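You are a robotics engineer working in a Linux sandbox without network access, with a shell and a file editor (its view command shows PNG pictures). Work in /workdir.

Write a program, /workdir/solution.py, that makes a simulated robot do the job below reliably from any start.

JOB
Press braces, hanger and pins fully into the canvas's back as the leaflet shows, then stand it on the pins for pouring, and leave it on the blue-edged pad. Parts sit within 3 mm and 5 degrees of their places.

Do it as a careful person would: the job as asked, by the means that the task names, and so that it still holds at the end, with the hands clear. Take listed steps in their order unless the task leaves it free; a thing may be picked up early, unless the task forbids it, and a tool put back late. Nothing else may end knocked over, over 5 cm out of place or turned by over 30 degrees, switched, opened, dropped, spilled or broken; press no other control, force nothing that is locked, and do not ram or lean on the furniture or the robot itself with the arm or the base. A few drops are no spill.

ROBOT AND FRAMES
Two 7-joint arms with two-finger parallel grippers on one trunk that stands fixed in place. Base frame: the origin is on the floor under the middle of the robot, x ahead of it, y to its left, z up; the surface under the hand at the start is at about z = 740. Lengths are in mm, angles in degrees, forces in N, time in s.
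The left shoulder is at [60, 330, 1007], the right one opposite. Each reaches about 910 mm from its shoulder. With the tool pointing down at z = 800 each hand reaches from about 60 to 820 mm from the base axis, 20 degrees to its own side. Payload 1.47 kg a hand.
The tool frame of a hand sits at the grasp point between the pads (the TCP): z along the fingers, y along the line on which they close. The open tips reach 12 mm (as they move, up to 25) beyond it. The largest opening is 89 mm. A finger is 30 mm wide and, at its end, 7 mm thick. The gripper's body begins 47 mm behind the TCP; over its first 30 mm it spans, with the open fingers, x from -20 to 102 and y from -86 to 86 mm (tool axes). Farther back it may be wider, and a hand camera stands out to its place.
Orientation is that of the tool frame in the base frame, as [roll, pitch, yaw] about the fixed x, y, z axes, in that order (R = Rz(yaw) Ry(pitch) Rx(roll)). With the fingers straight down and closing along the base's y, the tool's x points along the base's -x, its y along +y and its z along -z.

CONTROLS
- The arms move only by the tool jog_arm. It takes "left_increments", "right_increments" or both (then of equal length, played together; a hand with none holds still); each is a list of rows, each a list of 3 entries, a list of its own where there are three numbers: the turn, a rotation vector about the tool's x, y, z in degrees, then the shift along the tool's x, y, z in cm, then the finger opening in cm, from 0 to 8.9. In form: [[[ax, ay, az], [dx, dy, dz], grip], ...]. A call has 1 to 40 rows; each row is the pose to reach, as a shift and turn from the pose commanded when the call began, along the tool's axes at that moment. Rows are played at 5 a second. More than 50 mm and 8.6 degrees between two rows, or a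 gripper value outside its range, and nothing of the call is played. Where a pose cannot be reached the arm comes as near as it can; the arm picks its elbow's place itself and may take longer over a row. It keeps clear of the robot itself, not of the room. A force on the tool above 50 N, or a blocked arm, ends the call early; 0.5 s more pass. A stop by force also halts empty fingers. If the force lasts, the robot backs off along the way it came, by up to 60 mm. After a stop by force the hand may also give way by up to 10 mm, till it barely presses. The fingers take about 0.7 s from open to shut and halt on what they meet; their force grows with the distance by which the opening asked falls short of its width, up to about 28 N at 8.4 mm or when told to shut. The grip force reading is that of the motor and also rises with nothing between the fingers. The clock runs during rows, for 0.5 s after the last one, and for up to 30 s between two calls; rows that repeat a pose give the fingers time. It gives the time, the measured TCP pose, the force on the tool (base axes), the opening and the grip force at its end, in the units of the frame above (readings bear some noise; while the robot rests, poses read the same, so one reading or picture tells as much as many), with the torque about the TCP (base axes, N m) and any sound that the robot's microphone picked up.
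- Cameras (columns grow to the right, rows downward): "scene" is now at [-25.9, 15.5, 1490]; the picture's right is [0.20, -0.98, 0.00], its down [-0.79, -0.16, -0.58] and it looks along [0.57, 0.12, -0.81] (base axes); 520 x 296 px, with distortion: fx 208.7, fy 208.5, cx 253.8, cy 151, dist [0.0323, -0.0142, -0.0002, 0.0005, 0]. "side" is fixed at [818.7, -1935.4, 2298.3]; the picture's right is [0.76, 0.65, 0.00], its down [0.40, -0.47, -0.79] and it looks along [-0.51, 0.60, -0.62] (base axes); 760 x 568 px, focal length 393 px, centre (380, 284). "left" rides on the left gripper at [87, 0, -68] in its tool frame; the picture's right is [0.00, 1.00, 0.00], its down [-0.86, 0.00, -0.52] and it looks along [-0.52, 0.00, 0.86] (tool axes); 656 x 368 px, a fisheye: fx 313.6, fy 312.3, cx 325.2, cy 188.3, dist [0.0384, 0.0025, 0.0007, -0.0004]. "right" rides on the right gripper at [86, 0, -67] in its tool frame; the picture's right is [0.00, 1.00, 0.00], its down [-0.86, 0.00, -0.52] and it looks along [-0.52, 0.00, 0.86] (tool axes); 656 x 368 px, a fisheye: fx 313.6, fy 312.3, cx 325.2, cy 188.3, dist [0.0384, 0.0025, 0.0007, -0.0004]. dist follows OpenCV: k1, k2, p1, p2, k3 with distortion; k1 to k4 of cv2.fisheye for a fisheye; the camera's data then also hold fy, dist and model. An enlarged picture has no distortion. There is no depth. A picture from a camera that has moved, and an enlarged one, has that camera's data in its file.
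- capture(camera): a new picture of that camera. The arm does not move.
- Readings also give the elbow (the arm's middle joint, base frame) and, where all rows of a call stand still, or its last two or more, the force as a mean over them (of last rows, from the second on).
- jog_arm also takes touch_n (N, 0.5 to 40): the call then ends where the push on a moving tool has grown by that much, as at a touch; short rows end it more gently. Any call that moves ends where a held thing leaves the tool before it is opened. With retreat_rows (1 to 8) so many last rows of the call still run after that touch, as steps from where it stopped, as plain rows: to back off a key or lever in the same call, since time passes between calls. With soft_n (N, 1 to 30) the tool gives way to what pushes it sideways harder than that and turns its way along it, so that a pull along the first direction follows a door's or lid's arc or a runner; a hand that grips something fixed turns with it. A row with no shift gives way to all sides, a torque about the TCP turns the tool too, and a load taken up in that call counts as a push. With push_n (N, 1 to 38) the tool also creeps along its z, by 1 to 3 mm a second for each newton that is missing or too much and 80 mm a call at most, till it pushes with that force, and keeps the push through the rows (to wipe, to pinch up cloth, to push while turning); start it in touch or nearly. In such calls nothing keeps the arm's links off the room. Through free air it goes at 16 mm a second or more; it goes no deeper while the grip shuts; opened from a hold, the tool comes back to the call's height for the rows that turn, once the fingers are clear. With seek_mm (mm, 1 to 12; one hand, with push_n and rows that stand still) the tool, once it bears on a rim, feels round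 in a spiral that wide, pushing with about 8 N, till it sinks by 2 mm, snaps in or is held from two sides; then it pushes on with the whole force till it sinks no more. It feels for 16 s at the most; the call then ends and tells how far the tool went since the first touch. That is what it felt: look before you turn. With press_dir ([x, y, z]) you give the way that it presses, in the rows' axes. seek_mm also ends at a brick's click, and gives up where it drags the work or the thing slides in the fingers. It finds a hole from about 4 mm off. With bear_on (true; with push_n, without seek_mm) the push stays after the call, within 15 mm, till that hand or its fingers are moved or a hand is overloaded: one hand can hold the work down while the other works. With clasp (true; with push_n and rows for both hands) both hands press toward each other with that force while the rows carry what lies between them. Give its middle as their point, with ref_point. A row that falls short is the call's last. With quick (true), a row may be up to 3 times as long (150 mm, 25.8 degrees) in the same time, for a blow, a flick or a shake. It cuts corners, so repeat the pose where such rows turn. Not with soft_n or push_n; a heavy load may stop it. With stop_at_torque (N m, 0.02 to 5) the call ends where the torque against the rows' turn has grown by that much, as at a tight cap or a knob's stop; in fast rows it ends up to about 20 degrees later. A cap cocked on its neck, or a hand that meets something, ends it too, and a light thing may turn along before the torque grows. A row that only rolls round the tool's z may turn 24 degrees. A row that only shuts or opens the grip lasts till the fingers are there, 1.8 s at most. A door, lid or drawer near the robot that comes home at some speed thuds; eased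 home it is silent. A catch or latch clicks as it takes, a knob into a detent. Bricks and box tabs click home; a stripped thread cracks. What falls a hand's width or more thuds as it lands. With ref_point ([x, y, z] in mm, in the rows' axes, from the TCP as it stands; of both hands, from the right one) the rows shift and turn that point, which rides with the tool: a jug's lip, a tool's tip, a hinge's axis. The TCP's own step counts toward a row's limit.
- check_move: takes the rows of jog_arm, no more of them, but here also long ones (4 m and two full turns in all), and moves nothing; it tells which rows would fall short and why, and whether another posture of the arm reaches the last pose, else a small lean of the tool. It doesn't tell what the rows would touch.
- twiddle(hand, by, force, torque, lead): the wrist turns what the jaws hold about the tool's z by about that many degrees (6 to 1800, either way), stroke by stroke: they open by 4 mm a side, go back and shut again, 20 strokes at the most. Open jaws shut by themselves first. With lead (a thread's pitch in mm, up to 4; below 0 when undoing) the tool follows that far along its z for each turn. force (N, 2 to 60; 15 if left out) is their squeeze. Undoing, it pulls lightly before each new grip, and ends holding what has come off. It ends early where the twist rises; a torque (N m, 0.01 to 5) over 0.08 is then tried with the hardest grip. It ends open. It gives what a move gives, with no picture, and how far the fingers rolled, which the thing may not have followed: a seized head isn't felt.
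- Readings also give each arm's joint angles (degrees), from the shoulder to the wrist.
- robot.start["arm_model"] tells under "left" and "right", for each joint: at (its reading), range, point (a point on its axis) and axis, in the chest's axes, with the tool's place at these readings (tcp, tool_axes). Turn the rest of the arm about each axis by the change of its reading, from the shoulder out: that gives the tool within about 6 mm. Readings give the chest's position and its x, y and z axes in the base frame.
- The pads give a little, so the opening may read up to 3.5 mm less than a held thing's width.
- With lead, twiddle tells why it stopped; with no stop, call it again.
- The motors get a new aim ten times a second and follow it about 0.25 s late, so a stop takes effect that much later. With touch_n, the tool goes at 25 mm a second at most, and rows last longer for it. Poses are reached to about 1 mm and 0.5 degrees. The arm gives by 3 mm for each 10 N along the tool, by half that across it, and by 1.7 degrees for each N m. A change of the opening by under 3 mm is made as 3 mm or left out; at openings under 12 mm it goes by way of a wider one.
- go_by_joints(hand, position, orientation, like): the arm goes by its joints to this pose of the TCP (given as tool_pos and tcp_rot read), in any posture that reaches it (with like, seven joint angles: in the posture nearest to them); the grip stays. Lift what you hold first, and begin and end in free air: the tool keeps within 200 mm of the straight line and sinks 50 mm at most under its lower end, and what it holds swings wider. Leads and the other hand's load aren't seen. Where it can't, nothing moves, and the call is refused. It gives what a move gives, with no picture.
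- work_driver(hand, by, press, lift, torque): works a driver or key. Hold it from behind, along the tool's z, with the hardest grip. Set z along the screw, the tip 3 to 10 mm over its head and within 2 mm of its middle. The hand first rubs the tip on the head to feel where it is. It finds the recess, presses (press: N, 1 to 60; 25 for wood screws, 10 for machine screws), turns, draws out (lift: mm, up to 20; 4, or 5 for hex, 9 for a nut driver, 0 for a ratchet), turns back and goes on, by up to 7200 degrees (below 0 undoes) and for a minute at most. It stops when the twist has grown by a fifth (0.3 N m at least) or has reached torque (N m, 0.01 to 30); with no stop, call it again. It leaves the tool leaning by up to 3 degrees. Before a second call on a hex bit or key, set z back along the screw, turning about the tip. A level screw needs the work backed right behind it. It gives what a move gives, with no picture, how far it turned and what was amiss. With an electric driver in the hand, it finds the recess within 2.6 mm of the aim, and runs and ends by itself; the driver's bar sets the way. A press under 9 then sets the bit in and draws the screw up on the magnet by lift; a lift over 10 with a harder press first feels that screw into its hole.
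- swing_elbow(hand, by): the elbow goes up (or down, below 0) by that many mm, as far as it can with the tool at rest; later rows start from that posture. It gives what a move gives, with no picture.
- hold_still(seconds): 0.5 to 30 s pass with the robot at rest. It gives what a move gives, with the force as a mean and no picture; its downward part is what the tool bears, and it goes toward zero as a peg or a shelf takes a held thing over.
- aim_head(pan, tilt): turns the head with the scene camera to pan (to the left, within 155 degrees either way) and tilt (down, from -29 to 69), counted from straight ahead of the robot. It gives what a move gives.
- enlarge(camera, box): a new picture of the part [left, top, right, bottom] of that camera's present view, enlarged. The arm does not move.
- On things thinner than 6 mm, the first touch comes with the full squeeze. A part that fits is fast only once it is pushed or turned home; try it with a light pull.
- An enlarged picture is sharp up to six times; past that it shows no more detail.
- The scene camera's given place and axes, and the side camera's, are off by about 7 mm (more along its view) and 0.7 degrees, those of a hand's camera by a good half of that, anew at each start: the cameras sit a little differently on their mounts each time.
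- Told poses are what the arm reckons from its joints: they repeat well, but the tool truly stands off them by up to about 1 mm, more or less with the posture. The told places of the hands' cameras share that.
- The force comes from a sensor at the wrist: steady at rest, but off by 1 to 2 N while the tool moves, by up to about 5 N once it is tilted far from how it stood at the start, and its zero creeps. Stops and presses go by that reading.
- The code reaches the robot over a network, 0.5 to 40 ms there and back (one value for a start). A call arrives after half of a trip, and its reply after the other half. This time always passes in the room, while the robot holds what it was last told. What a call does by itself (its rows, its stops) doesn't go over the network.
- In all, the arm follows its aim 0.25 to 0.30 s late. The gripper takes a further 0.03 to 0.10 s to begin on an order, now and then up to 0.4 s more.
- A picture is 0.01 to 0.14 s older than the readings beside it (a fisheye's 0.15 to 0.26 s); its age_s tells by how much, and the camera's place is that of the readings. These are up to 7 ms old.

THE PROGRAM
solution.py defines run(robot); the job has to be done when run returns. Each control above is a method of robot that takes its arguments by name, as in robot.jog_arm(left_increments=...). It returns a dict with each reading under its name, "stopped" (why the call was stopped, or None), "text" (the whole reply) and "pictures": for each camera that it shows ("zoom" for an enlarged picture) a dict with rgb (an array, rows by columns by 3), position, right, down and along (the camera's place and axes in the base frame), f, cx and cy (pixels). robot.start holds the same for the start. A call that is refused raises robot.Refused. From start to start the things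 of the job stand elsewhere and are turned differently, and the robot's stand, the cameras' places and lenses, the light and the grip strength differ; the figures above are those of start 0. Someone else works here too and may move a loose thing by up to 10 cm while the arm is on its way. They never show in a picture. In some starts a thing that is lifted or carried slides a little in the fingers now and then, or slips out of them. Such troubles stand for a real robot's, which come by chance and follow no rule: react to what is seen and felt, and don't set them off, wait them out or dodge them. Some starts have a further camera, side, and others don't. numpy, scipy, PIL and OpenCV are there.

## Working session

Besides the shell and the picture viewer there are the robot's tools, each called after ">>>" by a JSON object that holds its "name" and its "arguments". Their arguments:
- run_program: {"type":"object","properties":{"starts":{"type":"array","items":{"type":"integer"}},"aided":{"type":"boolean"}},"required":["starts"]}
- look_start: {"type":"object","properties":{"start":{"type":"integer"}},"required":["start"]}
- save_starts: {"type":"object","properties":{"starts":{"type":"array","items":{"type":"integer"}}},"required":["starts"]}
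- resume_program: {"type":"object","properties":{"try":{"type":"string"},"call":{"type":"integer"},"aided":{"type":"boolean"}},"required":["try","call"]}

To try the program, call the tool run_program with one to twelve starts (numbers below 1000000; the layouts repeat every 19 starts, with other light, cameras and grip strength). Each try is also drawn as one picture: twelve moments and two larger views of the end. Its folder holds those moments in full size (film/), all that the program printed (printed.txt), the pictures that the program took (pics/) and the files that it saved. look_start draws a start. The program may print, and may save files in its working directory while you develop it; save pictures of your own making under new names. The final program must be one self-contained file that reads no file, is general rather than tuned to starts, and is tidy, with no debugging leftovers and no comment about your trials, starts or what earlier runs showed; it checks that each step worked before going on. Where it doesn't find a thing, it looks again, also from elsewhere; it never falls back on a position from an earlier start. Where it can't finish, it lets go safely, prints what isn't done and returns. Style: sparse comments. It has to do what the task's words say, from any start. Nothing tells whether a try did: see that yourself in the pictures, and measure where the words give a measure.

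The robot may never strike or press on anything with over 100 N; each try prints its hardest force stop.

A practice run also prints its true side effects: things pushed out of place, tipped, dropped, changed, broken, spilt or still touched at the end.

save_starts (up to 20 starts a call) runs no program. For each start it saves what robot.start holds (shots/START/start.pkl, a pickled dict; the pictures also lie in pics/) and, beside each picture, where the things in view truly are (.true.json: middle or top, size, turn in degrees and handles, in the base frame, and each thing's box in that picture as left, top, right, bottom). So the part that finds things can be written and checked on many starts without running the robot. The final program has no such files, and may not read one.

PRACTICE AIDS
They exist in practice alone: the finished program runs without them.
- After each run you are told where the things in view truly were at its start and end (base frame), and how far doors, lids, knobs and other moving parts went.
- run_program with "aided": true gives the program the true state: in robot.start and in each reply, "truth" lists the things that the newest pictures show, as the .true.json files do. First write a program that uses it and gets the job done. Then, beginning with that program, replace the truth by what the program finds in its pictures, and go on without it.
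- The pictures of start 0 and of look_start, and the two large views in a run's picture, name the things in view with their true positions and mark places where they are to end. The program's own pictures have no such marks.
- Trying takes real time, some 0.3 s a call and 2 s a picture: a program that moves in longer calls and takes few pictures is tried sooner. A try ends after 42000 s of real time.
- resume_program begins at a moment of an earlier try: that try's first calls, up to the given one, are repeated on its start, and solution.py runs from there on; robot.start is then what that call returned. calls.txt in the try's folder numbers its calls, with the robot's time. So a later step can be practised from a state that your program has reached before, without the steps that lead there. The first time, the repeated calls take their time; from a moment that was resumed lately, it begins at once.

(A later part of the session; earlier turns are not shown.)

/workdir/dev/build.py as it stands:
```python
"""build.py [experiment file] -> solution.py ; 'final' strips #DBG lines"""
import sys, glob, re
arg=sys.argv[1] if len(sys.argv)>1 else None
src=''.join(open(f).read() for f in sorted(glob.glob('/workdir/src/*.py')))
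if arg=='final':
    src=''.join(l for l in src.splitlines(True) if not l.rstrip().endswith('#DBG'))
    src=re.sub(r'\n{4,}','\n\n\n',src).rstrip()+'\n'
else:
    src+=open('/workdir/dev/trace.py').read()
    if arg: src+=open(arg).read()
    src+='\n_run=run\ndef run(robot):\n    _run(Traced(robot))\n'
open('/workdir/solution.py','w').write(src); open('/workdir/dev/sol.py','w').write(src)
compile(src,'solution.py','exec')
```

```bash
cd /workdir && python3 dev/build.py && cat dev/trace.py | head -80
```

```text
import time as _time, pickle as _pickle
np.set_printoptions(suppress=True, linewidth=200, precision=2)
_LOG=[]
def dbg(*a):
    s=' '.join(('%.2f'%x if isinstance(x,(float,np.floating)) else str(x)) for x in a)
    with open('log.txt','a') as f: f.write(s+'\n')
class Traced:
    def __init__(s,r): s.r=r; s.start=r.start; s.Refused=r.Refused; s.n=0; s.truth=r.start.get('truth'); s.fix()
    def fix(s):
        pics=s.start.get('pictures') or {}
        if 'left' in pics and 'right' in pics and s.start.get('clock',0)<1: return
        s.start=dict(s.start); s.start.update(s.r.hold_still(seconds=0.5))
        s.start['pictures']={k:s.r.capture(camera=k)['pictures'][k] for k in('left','right')}
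        s.n=globals().get('RESUMED',0)+3
    def __getattr__(s,name):
        def f(**k):
            try: r=getattr(s.r,name)(**k)
            except s.Refused as e:
                dbg('   REFUSED',name,str(e)[:200],{a:np.round(b).tolist() for a,b in k.items() if a in('position','orientation','like')}); raise
            s.n+=1
            if r.get('truth'): s.truth=r['truth']
            if name in('jog_arm','go_by_joints'):
                side=k.get('hand') or ('left' if 'left_increments' in k else 'right')
                o={a:b for a,b in k.items() if a not in('left_increments','right_increments','hand','position','orientation','like')}
                extra=[l for l in r['text'].split('\n') if not l.startswith(('left_','right_','clock','chest','head pan','left joints','right joints','stops so far','stopped'))]
                dbg('  #%d %.0fs %s %s'%(s.n,r['clock'],name[:3],side[0]),r[side+'_tool_pos'],r[side+'_tcp_rot'],'F',r[side+'_force'],'g',r[side+'_finger_gap'],'q',np.round(r[side+'_joint angles']).astype(int).tolist(),o or '',(r['stopped'] or '')[:110],' | '.join(extra)[:300])
            elif name in('enlarge','capture'):
                dbg('  #%d pic'%s.n,k)
                for p in r['pictures'].values(): cv2.imwrite('p%04d.jpg'%s.n,np.asarray(p['rgb'])[:,:,::-1],[1,93]) if False else None
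            return r
        return f
def true(robot,name):
    return [{k:t[k] for k in('centre','top','yaw','tilt') if k in t} for t in robot.truth or [] if t['name']==name]
def state(b):
    P=lambda p:'Pose(%s,%s)'%(p.p.tolist(),p.R.tolist())
    B=lambda d:'{'+','.join('%r:Box(%s,np.array(%s))'%(k,P(v.pose),list(map(float,v.half))) for k,v in d.items())+'}'
    with open('state%d.py'%b.robot.n,'w') as f:
        f.write('RESUMED=%d\n'%b.robot.n); f.write('def restore(b):\n b.pad=%s\n b.things.update(%s)\n b.fitted.update(%s)\n b.put_canvas(%s)\n b.left.correction=%s\n b.right.correction=%s\n for h in (b.left,b.right): h.opening=0 if h.read("gripper_force")>5 else min(h.gap,OPEN)\n return %d\n'%(P(b.pad),B(b.things),B(b.fitted),P(b.canvas),P(b.left.correction),P(b.right.correction),getattr(b,'step',0)))
    dbg('STATE',b.robot.n,getattr(b,'step',0),'clock',b.readings['clock'])
```

>>> {"name": "run_program", "arguments": {"starts": [50,51,52,53,54,55,56,57,58,59,60,62], "aided": true}}

```text
start 50: the program ran to its end; ended at 1653 s after 1263 calls; force stops 0; side effects: none; picture: runs/047_start50/film.png
truly, at the start (base frame, mm): blue-edged pad top [605.0, 20.0, 740.0], turned -90.0 degrees; pouring canvas middle [641.0, 31.0, 749.0], turned -105.0 degrees; long brace middle [692.0, 359.0, 765.0], turned -1.0 degrees; short brace middle [692.0, 303.0, 765.0], turned -91.0 degrees; sawtooth hanger middle [467.0, -253.0, 746.0], turned 110.0 degrees; red push pin middle [466.0, -315.0, 750.0], turned -177.0 degrees; red push pin middle [653.0, -430.0, 750.0], turned -87.0 degrees; red push pin middle [421.0, -385.0, 750.0], turned -173.0 degrees; red push pin middle [534.0, -401.0, 756.0], turned -98.0 degrees; pin block middle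 [569.0, -338.0, 750.0], turned -104.0 degrees; brace rest middle [692.0, 331.0, 750.0], turned -91.0 degrees
truly, at the end (base frame, mm): blue-edged pad top [605.0, 20.0, 740.0], turned -90.0 degrees; pouring canvas middle [594.0, 50.0, 781.0], turned 90.0 degrees; long brace middle [594.0, 50.0, 777.0], turned -90.0 degrees; short brace middle [594.0, 50.0, 777.0], turned -90.0 degrees; sawtooth hanger middle [720.0, 49.0, 772.0], turned 89.0 degrees; red push pin middle [475.0, 210.0, 761.0], turned -46.0 degrees; red push pin middle [714.0, -110.0, 762.0], turned 62.0 degrees; red push pin middle [473.0, -108.0, 762.0], turned -91.0 degrees; red push pin middle [716.0, 208.0, 762.0], turned -110.0 degrees; pin block middle [569.0, -338.0, 750.0], turned -104.0 degrees
While fitting the long brace: the long brace slipped in the fingers.
While fitting the long brace: the long brace slipped in the fingers.
While fitting the hanger: the hanger is not where it was.
While fitting the third pin: the pin slipped in the fingers.
While fitting the fourth pin: the pin was missed.
While standing the canvas on its pins: the canvas slipped in the fingers.
The canvas stands on its pins on the pad.

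start 51: the program ran to its end; ended at 1216 s after 949 calls; force stops 1, the hardest at 50 N; side effects: none; picture: runs/047_start51/film.png
truly, at the start (base frame, mm): blue-edged pad top [605.0, 120.0, 740.0], turned -90.0 degrees; pouring canvas middle [594.0, 154.0, 749.0], turned -91.0 degrees; long brace middle [581.0, 501.0, 765.0], turned 5.0 degrees; short brace middle [585.0, 445.0, 765.0], turned -85.0 degrees; sawtooth hanger middle [712.0, -189.0, 746.0], turned 86.0 degrees; red push pin middle [441.0, -161.0, 750.0], turned -125.0 degrees; red push pin middle [623.0, -98.0, 750.0], turned -73.0 degrees; red push pin middle [438.0, -195.0, 750.0], turned -162.0 degrees; red push pin middle [605.0, -224.0, 770.0], turned 170.0 degrees; pin block middle [590.0, -169.0, 750.0], turned -85.0 degrees; brace rest middle [583.0, 473.0, 750.0], turned -85.0 degrees
truly, at the end (base frame, mm): blue-edged pad top [605.0, 120.0, 740.0], turned -90.0 degrees; pouring canvas middle [556.0, 92.0, 781.0], turned 90.0 degrees; long brace middle [556.0, 92.0, 777.0], turned -90.0 degrees; short brace middle [556.0, 92.0, 777.0], turned -90.0 degrees; sawtooth hanger middle [682.0, 93.0, 772.0], turned 90.0 degrees; red push pin middle [677.0, -66.0, 762.0], turned -164.0 degrees; red push pin middle [435.0, 250.0, 762.0], turned -118.0 degrees; red push pin middle [675.0, 252.0, 762.0], turned -130.0 degrees; red push pin middle [437.0, -68.0, 762.0], turned 21.0 degrees; brace rest middle [583.0, 473.0, 750.0], turned -85.0 degrees
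While fitting the fourth pin: the pin slipped in the fingers.
The canvas stands on its pins on the pad.

start 52: the program ran to its end; ended at 1112 s after 785 calls; force stops 0; side effects: none; picture: runs/047_start52/film.png
truly, at the start (base frame, mm): blue-edged pad top [505.0, 120.0, 740.0], turned -90.0 degrees; pouring canvas middle [521.0, 140.0, 749.0], turned 16.0 degrees; long brace middle [472.0, 482.0, 765.0], turned 4.0 degrees; short brace middle [476.0, 426.0, 765.0], turned -86.0 degrees; sawtooth hanger middle [321.0, -138.0, 746.0], turned 1.0 degrees; red push pin middle [652.0, -170.0, 750.0], turned -13.0 degrees; red push pin middle [337.0, -216.0, 750.0], turned -136.0 degrees; red push pin middle [579.0, -168.0, 770.0], turned 122.0 degrees; red push pin middle [567.0, -296.0, 757.0], turned -81.0 degrees; pin block middle [518.0, -211.0, 750.0], turned -104.0 degrees; brace rest middle [474.0, 454.0, 750.0], turned -86.0 degrees
truly, at the end (base frame, mm): blue-edged pad top [505.0, 120.0, 740.0], turned -90.0 degrees; pouring canvas middle [496.0, 91.0, 781.0], turned 90.0 degrees; long brace middle [496.0, 91.0, 777.0], turned -90.0 degrees; short brace middle [496.0, 91.0, 777.0], turned -90.0 degrees; sawtooth hanger middle [622.0, 90.0, 772.0], turned 90.0 degrees; red push pin middle [377.0, 250.0, 762.0], turned 85.0 degrees; red push pin middle [618.0, 249.0, 762.0], turned -104.0 degrees; red push pin middle [374.0, -68.0, 762.0], turned 58.0 degrees; red push pin middle [615.0, -69.0, 761.0], turned -89.0 degrees; brace rest middle [474.0, 454.0, 750.0], turned -86.0 degrees; pin block middle [518.0, -211.0, 750.0], turned -104.0 degrees
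The canvas stands on its pins on the pad.

start 53: the program ran to its end; ended at 1032 s after 788 calls; force stops 0; side effects: none; picture: runs/047_start53/film.png
truly, at the start (base frame, mm): blue-edged pad top [555.0, -30.0, 740.0], turned -90.0 degrees; pouring canvas middle [565.0, 9.0, 749.0], turned -85.0 degrees; long brace middle [621.0, 323.0, 765.0], turned 5.0 degrees; short brace middle [625.0, 267.0, 765.0], turned -85.0 degrees; sawtooth hanger middle [575.0, -392.0, 746.0], turned 91.0 degrees; red push pin middle [471.0, -459.0, 750.0], turned -96.0 degrees; red push pin middle [675.0, -317.0, 750.0], turned -169.0 degrees; red push pin middle [360.0, -226.0, 750.0], turned 111.0 degrees; red push pin middle [407.0, -432.0, 750.0], turned -156.0 degrees; pin block middle [445.0, -299.0, 750.0], turned -91.0 degrees; brace rest middle [623.0, 295.0, 750.0], turned -85.0 degrees
truly, at the end (base frame, mm): blue-edged pad top [555.0, -30.0, 740.0], turned -90.0 degrees; pouring canvas middle [543.0, -31.0, 781.0], turned 90.0 degrees; long brace middle [543.0, -31.0, 777.0], turned -90.0 degrees; short brace middle [543.0, -31.0, 777.0], turned -90.0 degrees; sawtooth hanger middle [669.0, -30.0, 772.0], turned 90.0 degrees; red push pin middle [423.0, -190.0, 762.0], turned -90.0 degrees; red push pin middle [663.0, 129.0, 762.0], turned -131.0 degrees; red push pin middle [422.0, 128.0, 761.0], turned -73.0 degrees; red push pin middle [664.0, -189.0, 762.0], turned -123.0 degrees; pin block middle [445.0, -299.0, 750.0], turned -91.0 degrees
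The canvas stands on its pins on the pad.

start 54: the program ran to its end; ended at 1105 s after 807 calls; force stops 0; side effects: none; picture: runs/047_start54/film.png
truly, at the start (base frame, mm): blue-edged pad top [555.0, 20.0, 740.0], turned -90.0 degrees; pouring canvas middle [582.0, 75.0, 749.0], turned -94.0 degrees; long brace middle [496.0, 398.0, 765.0], turned 12.0 degrees; short brace middle [507.0, 343.0, 765.0], turned -78.0 degrees; sawtooth hanger middle [776.0, -264.0, 746.0], turned -3.0 degrees; red push pin middle [557.0, -363.0, 750.0], turned 109.0 degrees; red push pin middle [438.0, -310.0, 770.0], turned -1.0 degrees; red push pin middle [401.0, -302.0, 750.0], turned 73.0 degrees; red push pin middle [651.0, -244.0, 750.0], turned 150.0 degrees; pin block middle [530.0, -295.0, 750.0], turned -90.0 degrees; brace rest middle [501.0, 370.0, 750.0], turned -78.0 degrees; leaflet middle [849.0, 99.0, 873.0], turned -90.0 degrees
truly, at the end (base frame, mm): blue-edged pad top [555.0, 20.0, 740.0], turned -90.0 degrees; pouring canvas middle [544.0, -8.0, 781.0], turned 91.0 degrees; long brace middle [544.0, -8.0, 777.0], turned -89.0 degrees; short brace middle [544.0, -8.0, 777.0], turned -89.0 degrees; sawtooth hanger middle [670.0, -7.0, 772.0], turned 91.0 degrees; red push pin middle [422.0, 150.0, 762.0], turned -45.0 degrees; red push pin middle [663.0, 152.0, 762.0], turned 138.0 degrees; red push pin middle [666.0, -166.0, 762.0], turned -159.0 degrees; red push pin middle [425.0, -168.0, 762.0], turned -88.0 degrees; brace rest middle [501.0, 370.0, 750.0], turned -78.0 degrees; pin block middle [530.0, -295.0, 750.0], turned -90.0 degrees
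The canvas stands on its pins on the pad.

start 55: the program ran to its end; ended at 1131 s after 894 calls; force stops 1, the hardest at 50 N; side effects: none; picture: runs/047_start55/film.png
truly, at the start (base frame, mm): blue-edged pad top [605.0, 120.0, 740.0], turned -90.0 degrees; pouring canvas middle [618.0, 133.0, 749.0], turned -171.0 degrees; long brace middle [601.0, 486.0, 765.0], turned -18.0 degrees; short brace middle [584.0, 433.0, 765.0], turned -108.0 degrees; sawtooth hanger middle [785.0, -251.0, 746.0], turned 113.0 degrees; red push pin middle [450.0, -319.0, 750.0], turned 172.0 degrees; red push pin middle [440.0, -219.0, 750.0], turned 146.0 degrees; red push pin middle [588.0, -281.0, 750.0], turned -84.0 degrees; red push pin middle [417.0, -144.0, 750.0], turned -109.0 degrees; pin block middle [580.0, -195.0, 750.0], turned -90.0 degrees; brace rest middle [592.0, 459.0, 750.0], turned -108.0 degrees
truly, at the end (base frame, mm): blue-edged pad top [605.0, 120.0, 740.0], turned -90.0 degrees; pouring canvas middle [595.0, 90.0, 781.0], turned 90.0 degrees; long brace middle [595.0, 90.0, 777.0], turned -90.0 degrees; short brace middle [595.0, 90.0, 777.0], turned -90.0 degrees; sawtooth hanger middle [721.0, 89.0, 772.0], turned 90.0 degrees; red push pin middle [474.0, -69.0, 762.0], turned 74.0 degrees; red push pin middle [715.0, -70.0, 762.0], turned -117.0 degrees; red push pin middle [474.0, 249.0, 762.0], turned -57.0 degrees; red push pin middle [715.0, 248.0, 762.0], turned -133.0 degrees; brace rest middle [592.0, 459.0, 750.0], turned -108.0 degrees
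The canvas stands on its pins on the pad.

start 56: the program ran to its end; ended at 1178 s after 894 calls; force stops 0; side effects: none; picture: runs/047_start56/film.png
truly, at the start (base frame, mm): blue-edged pad top [505.0, 20.0, 740.0], turned -90.0 degrees; pouring canvas middle [526.0, -2.0, 749.0], turned 14.0 degrees; long brace middle [490.0, 399.0, 765.0], turned -22.0 degrees; short brace middle [468.0, 347.0, 765.0], turned -112.0 degrees; sawtooth hanger middle [666.0, -235.0, 746.0], turned -43.0 degrees; red push pin middle [361.0, -269.0, 750.0], turned 109.0 degrees; red push pin middle [534.0, -381.0, 750.0], turned -92.0 degrees; red push pin middle [504.0, -430.0, 750.0], turned -35.0 degrees; red push pin middle [366.0, -322.0, 750.0], turned 85.0 degrees; pin block middle [480.0, -295.0, 750.0], turned -90.0 degrees; brace rest middle [479.0, 373.0, 750.0], turned -112.0 degrees
truly, at the end (base frame, mm): blue-edged pad top [505.0, 20.0, 740.0], turned -90.0 degrees; pouring canvas middle [505.0, 20.0, 749.0], turned 90.0 degrees; long brace middle [504.0, 20.0, 754.0], turned -90.0 degrees; short brace middle [468.0, 347.0, 765.0], turned -112.0 degrees; sawtooth hanger middle [666.0, -235.0, 746.0], turned -43.0 degrees; red push pin middle [361.0, -269.0, 750.0], turned 109.0 degrees; red push pin middle [534.0, -381.0, 750.0], turned -92.0 degrees; red push pin middle [504.0, -430.0, 750.0], turned -35.0 degrees; red push pin middle [366.0, -322.0, 750.0], turned 85.0 degrees; brace rest middle [479.0, 373.0, 750.0], turned -112.0 degrees; pin block middle [480.0, -295.0, 750.0], turned -90.0 degrees
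While fitting the long brace: the long brace slipped in the fingers.
While fitting the long brace: the long brace is not where it was.
While fitting the long brace: the long brace is not where it was.
While fitting the long brace: the long brace is not where it was.
While fitting the long brace: the canvas slipped in the fingers.
While fitting the long brace: the long brace was not found.
While fitting the long brace: the long brace was not found.
While fitting the long brace: the long brace is not where it was.
While fitting the long brace: the long brace was not found.
While fitting the long brace: the long brace is not where it was.
Not done: fitting the long brace, fitting the short brace, fitting the hanger, fitting the first pin, fitting the second pin, fitting the third pin, fitting the fourth pin, checking the pins, standing the canvas on its pins.

start 57: the program ran to its end; ended at 1094 s after 831 calls; force stops 1, the hardest at 50 N; side effects: none; picture: runs/047_start57/film.png
truly, at the start (base frame, mm): blue-edged pad top [555.0, 170.0, 740.0], turned -90.0 degrees; pouring canvas middle [537.0, 176.0, 749.0], turned 12.0 degrees; long brace middle [556.0, 511.0, 765.0], turned 17.0 degrees; short brace middle [572.0, 457.0, 765.0], turned -73.0 degrees; sawtooth hanger middle [658.0, -286.0, 746.0], turned 73.0 degrees; red push pin middle [465.0, -203.0, 750.0], turned -89.0 degrees; red push pin middle [653.0, -155.0, 750.0], turned -53.0 degrees; red push pin middle [625.0, -220.0, 750.0], turned -75.0 degrees; red push pin middle [493.0, -286.0, 750.0], turned -97.0 degrees; pin block middle [548.0, -138.0, 750.0], turned -97.0 degrees; brace rest middle [564.0, 484.0, 750.0], turned -73.0 degrees; leaflet middle [884.0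, 271.0, 873.0], turned -85.0 degrees
truly, at the end (base frame, mm): blue-edged pad top [555.0, 170.0, 740.0], turned -90.0 degrees; pouring canvas middle [546.0, 171.0, 781.0], turned 100.0 degrees; long brace middle [546.0, 171.0, 777.0], turned -80.0 degrees; short brace middle [546.0, 171.0, 777.0], turned -80.0 degrees; sawtooth hanger middle [670.0, 192.0, 772.0], turned 100.0 degrees; red push pin middle [400.0, 307.0, 762.0], turned 13.0 degrees; red push pin middle [691.0, 35.0, 762.0], turned -119.0 degrees; red push pin middle [638.0, 348.0, 762.0], turned -124.0 degrees; red push pin middle [454.0, -6.0, 762.0], turned -96.0 degrees; brace rest middle [564.0, 484.0, 750.0], turned -73.0 degrees
The canvas stands on its pins on the pad.

start 58: the program ran to its end; ended at 1091 s after 854 calls; force stops 1, the hardest at 50 N; side effects: none; picture: runs/047_start58/film.png
truly, at the start (base frame, mm): blue-edged pad top [505.0, 120.0, 740.0], turned -90.0 degrees; pouring canvas middle [490.0, 149.0, 749.0], turned 69.0 degrees; long brace middle [554.0, 501.0, 765.0], turned -19.0 degrees; short brace middle [536.0, 448.0, 765.0], turned -109.0 degrees; sawtooth hanger middle [444.0, -145.0, 746.0], turned -94.0 degrees; red push pin middle [328.0, -235.0, 750.0], turned -178.0 degrees; red push pin middle [375.0, -187.0, 750.0], turned -22.0 degrees; red push pin middle [712.0, -161.0, 750.0], turned -145.0 degrees; red push pin middle [511.0, -283.0, 750.0], turned -94.0 degrees; pin block middle [606.0, -149.0, 750.0], turned -97.0 degrees; brace rest middle [545.0, 475.0, 750.0], turned -109.0 degrees; leaflet middle [821.0, 145.0, 873.0], turned -90.0 degrees
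truly, at the end (base frame, mm): blue-edged pad top [505.0, 120.0, 740.0], turned -90.0 degrees; pouring canvas middle [493.0, 121.0, 781.0], turned 100.0 degrees; long brace middle [493.0, 121.0, 777.0], turned -80.0 degrees; short brace middle [493.0, 121.0, 777.0], turned -80.0 degrees; sawtooth hanger middle [617.0, 144.0, 772.0], turned 100.0 degrees; red push pin middle [582.0, 299.0, 762.0], turned -112.0 degrees; red push pin middle [403.0, -57.0, 762.0], turned -71.0 degrees; red push pin middle [345.0, 256.0, 762.0], turned -82.0 degrees; red push pin middle [640.0, -14.0, 762.0], turned -124.0 degrees; brace rest middle [545.0, 475.0, 750.0], turned -109.0 degrees
While fitting the first pin: the pin slipped in the fingers.
The canvas stands on its pins on the pad.

start 59: the program ran to its end; ended at 1011 s after 752 calls; force stops 0; side effects: none; picture: runs/047_start59/film.png
truly, at the start (base frame, mm): blue-edged pad top [505.0, 20.0, 740.0], turned -90.0 degrees; pouring canvas middle [497.0, 17.0, 749.0], turned -6.0 degrees; long brace middle [413.0, 376.0, 765.0], turned 1.0 degrees; short brace middle [414.0, 320.0, 765.0], turned -89.0 degrees; sawtooth hanger middle [634.0, -292.0, 746.0], turned -119.0 degrees; red push pin middle [591.0, -378.0, 750.0], turned -71.0 degrees; red push pin middle [337.0, -270.0, 750.0], turned -157.0 degrees; red push pin middle [535.0, -386.0, 750.0], turned -62.0 degrees; red push pin middle [441.0, -428.0, 750.0], turned -139.0 degrees; pin block middle [480.0, -295.0, 750.0], turned -90.0 degrees; brace rest middle [414.0, 348.0, 750.0], turned -89.0 degrees; leaflet middle [832.0, 23.0, 873.0], turned -88.0 degrees
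truly, at the end (base frame, mm): blue-edged pad top [505.0, 20.0, 740.0], turned -90.0 degrees; pouring canvas middle [492.0, -10.0, 781.0], turned 90.0 degrees; long brace middle [492.0, -10.0, 777.0], turned -90.0 degrees; short brace middle [492.0, -10.0, 777.0], turned -90.0 degrees; sawtooth hanger middle [618.0, -9.0, 772.0], turned 90.0 degrees; red push pin middle [612.0, 150.0, 762.0], turned -134.0 degrees; red push pin middle [613.0, -168.0, 762.0], turned -90.0 degrees; red push pin middle [371.0, 149.0, 761.0], turned -45.0 degrees; red push pin middle [372.0, -169.0, 762.0], turned -100.0 degrees; brace rest middle [414.0, 348.0, 750.0], turned -89.0 degrees; pin block middle [480.0, -295.0, 750.0], turned -90.0 degrees
The canvas stands on its pins on the pad.

start 60: the program ran to its end; ended at 993 s after 724 calls; force stops 1, the hardest at 50 N; side effects: none; picture: runs/047_start60/film.png
truly, at the start (base frame, mm): blue-edged pad top [655.0, -30.0, 740.0], turned -90.0 degrees; pouring canvas middle [664.0, -20.0, 749.0], turned -45.0 degrees; long brace middle [694.0, 327.0, 765.0], turned -2.0 degrees; short brace middle [691.0, 271.0, 765.0], turned -92.0 degrees; sawtooth hanger middle [534.0, -286.0, 746.0], turned 54.0 degrees; red push pin middle [676.0, -459.0, 750.0], turned -143.0 degrees; red push pin middle [758.0, -295.0, 750.0], turned -60.0 degrees; red push pin middle [498.0, -340.0, 750.0], turned -139.0 degrees; red push pin middle [525.0, -455.0, 750.0], turned -153.0 degrees; pin block middle [630.0, -345.0, 750.0], turned -90.0 degrees; brace rest middle [693.0, 299.0, 750.0], turned -92.0 degrees
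truly, at the end (base frame, mm): blue-edged pad top [655.0, -30.0, 740.0], turned -90.0 degrees; pouring canvas middle [644.0, 1.0, 781.0], turned 90.0 degrees; long brace middle [644.0, 1.0, 777.0], turned -90.0 degrees; short brace middle [644.0, 1.0, 777.0], turned -90.0 degrees; sawtooth hanger middle [770.0, 0.0, 772.0], turned 90.0 degrees; red push pin middle [523.0, -158.0, 762.0], turned -17.0 degrees; red push pin middle [764.0, -159.0, 761.0], turned 117.0 degrees; red push pin middle [524.0, 160.0, 762.0], turned -74.0 degrees; red push pin middle [765.0, 159.0, 762.0], turned -120.0 degrees; pin block middle [630.0, -345.0, 750.0], turned -90.0 degrees
The canvas stands on its pins on the pad.

start 62: the program ran to its end; ended at 1326 s after 971 calls; force stops 1, the hardest at 50 N; side effects: none; picture: runs/047_start62/film.png
truly, at the start (base frame, mm): blue-edged pad top [655.0, 170.0, 740.0], turned -90.0 degrees; pouring canvas middle [699.0, 174.0, 749.0], turned -90.0 degrees; long brace middle [648.0, 516.0, 765.0], turned 15.0 degrees; short brace middle [663.0, 462.0, 765.0], turned -75.0 degrees; sawtooth hanger middle [738.0, -289.0, 746.0], turned -80.0 degrees; red push pin middle [548.0, -229.0, 750.0], turned 141.0 degrees; red push pin middle [758.0, -80.0, 750.0], turned 31.0 degrees; red push pin middle [580.0, -221.0, 750.0], turned -123.0 degrees; red push pin middle [621.0, -255.0, 750.0], turned -33.0 degrees; pin block middle [630.0, -145.0, 750.0], turned -90.0 degrees
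truly, at the end (base frame, mm): blue-edged pad top [655.0, 170.0, 740.0], turned -90.0 degrees; pouring canvas middle [720.0, 143.0, 781.0], turned 83.0 degrees; long brace middle [720.0, 143.0, 777.0], turned 83.0 degrees; short brace middle [720.0, 143.0, 777.0], turned -97.0 degrees; sawtooth hanger middle [845.0, 128.0, 772.0], turned 83.0 degrees; red push pin middle [581.0, 0.0, 762.0], turned -41.0 degrees; red push pin middle [620.0, 316.0, 762.0], turned -70.0 degrees; red push pin middle [859.0, 286.0, 762.0], turned -113.0 degrees; brace rest middle [656.0, 489.0, 750.0], turned -75.0 degrees
While fitting the third pin: the fingers met something over the pin.
While fitting the fourth pin: the fingers met something over the pin.
While standing the canvas on its pins: the canvas slipped in the fingers.
While standing the canvas on its pins: the canvas slipped in the fingers.
While standing the canvas on its pins: the canvas slipped in the fingers.
While standing the canvas on its pins: the canvas slipped in the fingers.
While standing the canvas on its pins: the canvas does not stand on the pad.
While standing the canvas on its pins: the canvas does not stand on the pad.
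While standing the canvas on its pins: the canvas does not stand on the pad.
While standing the canvas on its pins: the canvas does not stand on the pad.
While standing the canvas on its pins: the canvas does not stand on the pad.
While standing the canvas on its pins: the canvas does not stand on the pad.
Not done: standing the canvas on its pins.
```

```bash
cd /workdir && cat src/k_flip.py src/l_run.py && ls runs/047_start62 | head -50
```

```text
# The canvas is raised about the lower edge of its hanger side, and lowered about the heads of the pins on that side.
RAISING_PIVOT = np.array([0, CANVAS[1], -THICK])
LOWERING_PIVOT = np.array([0, PIN_HOLES[0, 1] + HEAD / 2, PIN_HEIGHT])
TOP_EDGE = np.array([0, -CANVAS[1], 0])
LANDING, PITCH, LOOSE = 60.0, 32.0, 56.0


def tilted(canvas, pivot, angle):
    return canvas.swung(turn(canvas.R[:, 0], angle), canvas(pivot))


def edge_grip(azimuth):
    """A grip on the middle of the bar opposite the hanger, across the canvas's thickness."""
    return pinch(TOP_EDGE - Z * THICK / 2, turn(X, 90) @ tool_axes(azimuth), THICK, 26)


def stands(bench):
    """Places on the pad for the canvas on its pins, each with its cost."""
    rim = np.vstack([along_edges(rectangle(*CANVAS, z), 20)[0] for z in (0, -THICK)])
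    boxes, found = bench.boxes(but=WHOLE), []
    for x, y, yaw in product((-15, -30, -42, -52), (0, 30, -30), (0, 10, -10)):
        stand = bench.pad @ flat(x, y, PIN_HEIGHT, 90 + yaw) @ Pose(R=turn(X, 180))
        points = np.vstack([stand(rim), tilted(stand, LOWERING_PIVOT, LANDING)(rim)])
        room = min(box_distance(box, points).min() for box in boxes)
        margin = (PAD - np.abs(bench.pad.inv()(stand(rim))[:, :2])).min()
        if room > 5 and margin > 0:
            found.append((stand, max(0, 25 - room) / 5 + max(0, 30 - margin) / 10))
    return found


def swinging(raised, stand, grip):
    """The hand's way that swings the hanging canvas out, till its lower pins are just over the pad."""
    landing = tilted(stand, LOWERING_PIVOT, LANDING)
    poses = [raised.toward(landing, share) for share in np.linspace(0, 1, 7)]
    low = [min(pose([RAISING_PIVOT, -TOP_EDGE, LOWERING_PIVOT])[:, 2]) for pose in poses]
    return [pose.moved((TABLE + 16 - z) * Z) @ grip for pose, z in zip(poses, low)]


def lowering(stand, grip):
    """The hand's ways that lower the canvas onto its pins: first gripping it, then with it lying on the lower finger."""
    gripped = [tilted(stand, LOWERING_PIVOT, angle) for angle in np.linspace(LANDING, PITCH, 5)]
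    opened = gripped[-1] @ grip.moved(-Z * (LOOSE - THICK) / 2)
    loose = [opened.moved(tilted(stand, LOWERING_PIVOT, angle)(TOP_EDGE) - gripped[-1](TOP_EDGE)) for angle in (24, 16, 8, 0)]
    loose.append(loose[-1].moved(-4 * Z))
    return [pose @ grip for pose in gripped], loose + [loose[-1] @ Pose(-60 * Z)]


def plan_raising(bench, hand, arc):
    """A grip from above with which the hand can take the canvas along the arc and then leave, its way and the plan."""
    side = hand.sign
    grips = [(bar_grip(2, -side * 112, 90 + 90 * side, lean), abs(lean) / 10) for lean in (0, 15)]
    grips += [(bar_grip(2 + side, side * 80, azimuth, lean), 0.5 + abs(lean) / 10) for azimuth in (0, 180) for lean in (0, 15, -15)]
    grips = [(grip, cost + bench.worn(arc[0] @ grip) / 2) for grip, cost in grips
             if finger_room([arc[0] @ grip], BAR + 18, bench.boxes(but=BARE))[0] > 2]
    ways = [[pose @ grip for pose in (arc[0].moved(60 * Z), *arc, arc[-1] @ Pose(55 * Z))] for grip, _ in grips]
    for way in ways:
        aside = Pose(way[-1].p + side * 170 * Y, way[0].R)
        way += [way[-1].toward(aside, share) for share in (1 / 3, 2 / 3, 1)]
    found = ways and hand.plan(ways, [cost for _, cost in grips], BAR + 18, skip=WHOLE)
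    return found and (grips[found.number][0], ways[found.number], found)


def plan_lowering(bench, hand, raised):
    """A grip and a stand with which the hand can take the raised canvas and lower it, and the plan."""
    options = [(edge_grip(azimuth), stand, cost) for stand, cost in stands(bench) for azimuth in (0, 180)]
    ways = [[raised @ grip @ Pose(-70 * Z)] + swinging(raised, stand, grip) + sum(lowering(stand, grip), [])
            for grip, stand, _ in options]
    found = ways and hand.plan(ways, [cost for _, _, cost in options], LOOSE, skip=WHOLE)
    return found and (*options[found.number][:2], found)


def plan_turning(bench):
    """The hand that raises the canvas, the canvas's arc, which also draws it back and aside, and both hands' plans."""
    rim, boxes, found = along_edges(rectangle(*CANVAS, -THICK), 20)[0], bench.boxes(but=WHOLE), []
    for angle, back, aside in product((76, 83), (60, 100, 25), (0, 60)):
        for hand in (bench.right, bench.left):
            slide = Z - back * bench.canvas.R[:, 1] - hand.sign * aside * Y
            arc = [tilted(bench.canvas, RAISING_PIVOT, -angle * s).moved(s * slide) for s in np.linspace(0, 1, 9)]
            if min(box_distance(box, pose(rim)).min() for box in boxes for pose in arc[1:]) < 8:
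                continue
            raising = plan_raising(bench, hand, arc)
            taking = raising and plan_lowering(bench, hand.other, arc[-1])
            if taking:
                found.append((raising[2].cost + taking[2].cost + aside / 200 + angle / 10, hand, arc, raising, taking))
                dbg('turning', hand.side, angle, back, aside, raising[2].cost, taking[2].cost)  #DBG
    if not found:
        raise Trouble('no way to turn the canvas over was found')
    return min(found, key=lambda option: option[0])[1:]


def raise_canvas(bench):
    """One hand tilts the canvas up and the other takes its top bar; tells that hand, its grip and the place to stand it."""
    giver, arc, (grip, way, plan), (top_grip, stand, top_plan) = plan_turning(bench)
    taker, top, raising, leaving = giver.other, arc[-1] @ top_grip, way[1:len(arc) + 1], way[len(arc) + 1:]
    bench.use(giver).travel(way[0], plan.posture)
    take_bar(bench, giver, grip,
             lambda: giver.move(*[pose for pose in raising[::-1] if pose.p[2] < giver.pose.p[2] + 3], speed=80, spin=20))
    giver.go(*raising[1:], speed=80, spin=20)
    bench.put_canvas(arc[-1])
    taker.grip(LOOSE)
    taker.travel(top @ Pose(-70 * Z), top_plan.posture)
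    taker.go(top @ Pose(-36 * Z))
    if taker.feel(top) > 3:
        raise Trouble('the canvas was not handed over')
    taker.take('canvas', THICK, lambda: lower_canvas(bench, taker, top_grip, stand))
    giver.grip(BAR + 18, slowly=True)
    giver.go(*leaving, speed=120)
    with suppress(Trouble):
        giver.park()
    return taker, top_grip, stand


def lower_canvas(bench, hand, grip, stand):
    hand.load = hand.load._replace(put_back=lambda: hand.feel(lowering(stand, grip)[0][-1]))
    hand.move(*swinging(bench.canvas, stand, grip), speed=80, spin=20)
    landing = lowering(stand, grip)[0][0]
    hand.feel(landing.moved(-4 * Z), 2.5)
    slid = np.clip(hand.pose.p[2] - landing.p[2], 0, 14) / np.sin(np.radians(LANDING))
    dbg('landed', hand.pose.p - landing.p, hand.force, hand.gap)  #DBG
    stand = stand.moved(stand.R[:, 1] * slid * np.cos(np.radians(LANDING)))
    gripped, loose = lowering(stand, grip.moved(-slid * Y))
    hand.move(*gripped[1:], speed=70, spin=15)
    hand.grip(LOOSE, slowly=True)
    hand.move(*loose[:-2], speed=50)
    hand.move(*loose[-2:], speed=40)
    bench.put_canvas(stand)
    hand.go(hand.pose.moved(110 * Z))


def see_standing(bench):
    """Looks for the canvas's face at the height of a canvas on its pins; tells its pose, or None."""
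    hand, level = bench.use(bench.left), bench.pad @ Pose((-20, 0, PIN_HEIGHT + THICK))
    hand.visit(level.p, 430, off=2)
    hand.clear_view()
    picture = hand.look(level(corners(np.append(PAD + 40, 0))))
    found = search([picture], Grid(level, 330, 3), rectangle(*CANVAS), range(0, 180, 2), 3)
    fits = [fit_outline([picture], pose, rectangle(*CANVAS), (8, 4, 2), (20, 20, 10, 0.01, 0.01, 10), 6) for _, pose in found]
    pose, share = max(fits, key=lambda fit: fit[1])
    dbg('standing', pose, share)  #DBG
    dark = np.median(picture.plan_view(Grid(pose, CANVAS, 10))[0]) < 0.6 * np.percentile(picture.rgb, 95)
    return pose if share > 0.78 and abs(pose.p[2] - level.p[2]) < 7 and dark and not back_up(picture, pose) else None


def turn_over(bench):
    face = see_standing(bench) if bench.canvas.R[2, 2] < 0.9 else None
    if not face:
        lay_out_canvas(bench)
        lower_canvas(bench, *raise_canvas(bench))
        face = see_standing(bench)
    if not face or (np.abs(bench.pad.inv()(face(PIN_HOLES))[:, :2]) > PAD - HEAD / 2).any():
        raise Trouble('the canvas does not stand on the pad')


PREPARING = [('finding the canvas', Bench.survey),
             ('measuring the left camera', lambda bench: bench.calibrate(bench.left)),
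             ('finding the pad', Bench.see_pad),
             ('measuring the right camera', lambda bench: bench.calibrate(bench.right)),
             ('finding the small parts', see_hanger),
             ('finding the braces', lambda bench: [bench.see_brace(brace) for brace in (SHORT, LONG)]),
             ('laying out the canvas', lay_out_canvas)]
FITTING = [('fitting the long brace', lambda bench: fit_brace(bench, LONG)),
           ('fitting the short brace', lambda bench: fit_brace(bench, SHORT)),
           ('fitting the hanger', fit_hanger),
           ('fitting the first pin', lambda bench: fit_corner(bench, 2)),
           ('fitting the second pin', lambda bench: fit_corner(bench, 0)),
           ('fitting the third pin', lambda bench: fit_corner(bench, 1)),
           ('fitting the fourth pin', lambda bench: fit_corner(bench, 3)),
           ('checking the pins', check_corners)]
STEPS = PREPARING + FITTING + [('standing the canvas on its pins', turn_over)]


def accomplish(bench, name, step):
    bench.readings['snaps'], bench.tried = 0, []
    for attempt in range(10):
        try:
            if attempt and (name, step) in FITTING:
                lay_out_canvas(bench, bench.facing, 60 if attempt < 4 else 15)
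            step(bench)
            state(bench)  #DBG
            return True
        except (Trouble, bench.robot.Refused) as trouble:
            print('While %s: %s.' % (name, trouble))
            dbg('TROUBLE', name, trouble, 'call', bench.robot.n)  #DBG
            for hand in sorted((bench.left, bench.right), key=lambda hand: bool(hand.load)):
                hand.let_go()
    return False


def run(robot):
    bench = Bench(robot)
    first = restore(bench) if 'RESUMED' in globals() else 0  #DBG
    for k, (name, step) in enumerate(STEPS):
        if k < first: continue  #DBG
        bench.step = k + 1  #DBG
        if not accomplish(bench, name, step):
            print('Not done: %s.' % ', '.join(name for name, _ in STEPS[k:]))
            break
    else:
        print('The canvas stands on its pins on the pad.')
    for hand in (bench.left, bench.right):
        with suppress(Trouble, robot.Refused):
            hand.park()
calls.txt
film
film.png
log.txt
pics
printed.txt
solution.py
state116.py
state144.py
state167.py
state220.py
state274.py
state374.py
state449.py
state46.py
state519.py
state56.py
state633.py
state776.py
state781.py
state9.py
state95.py
```

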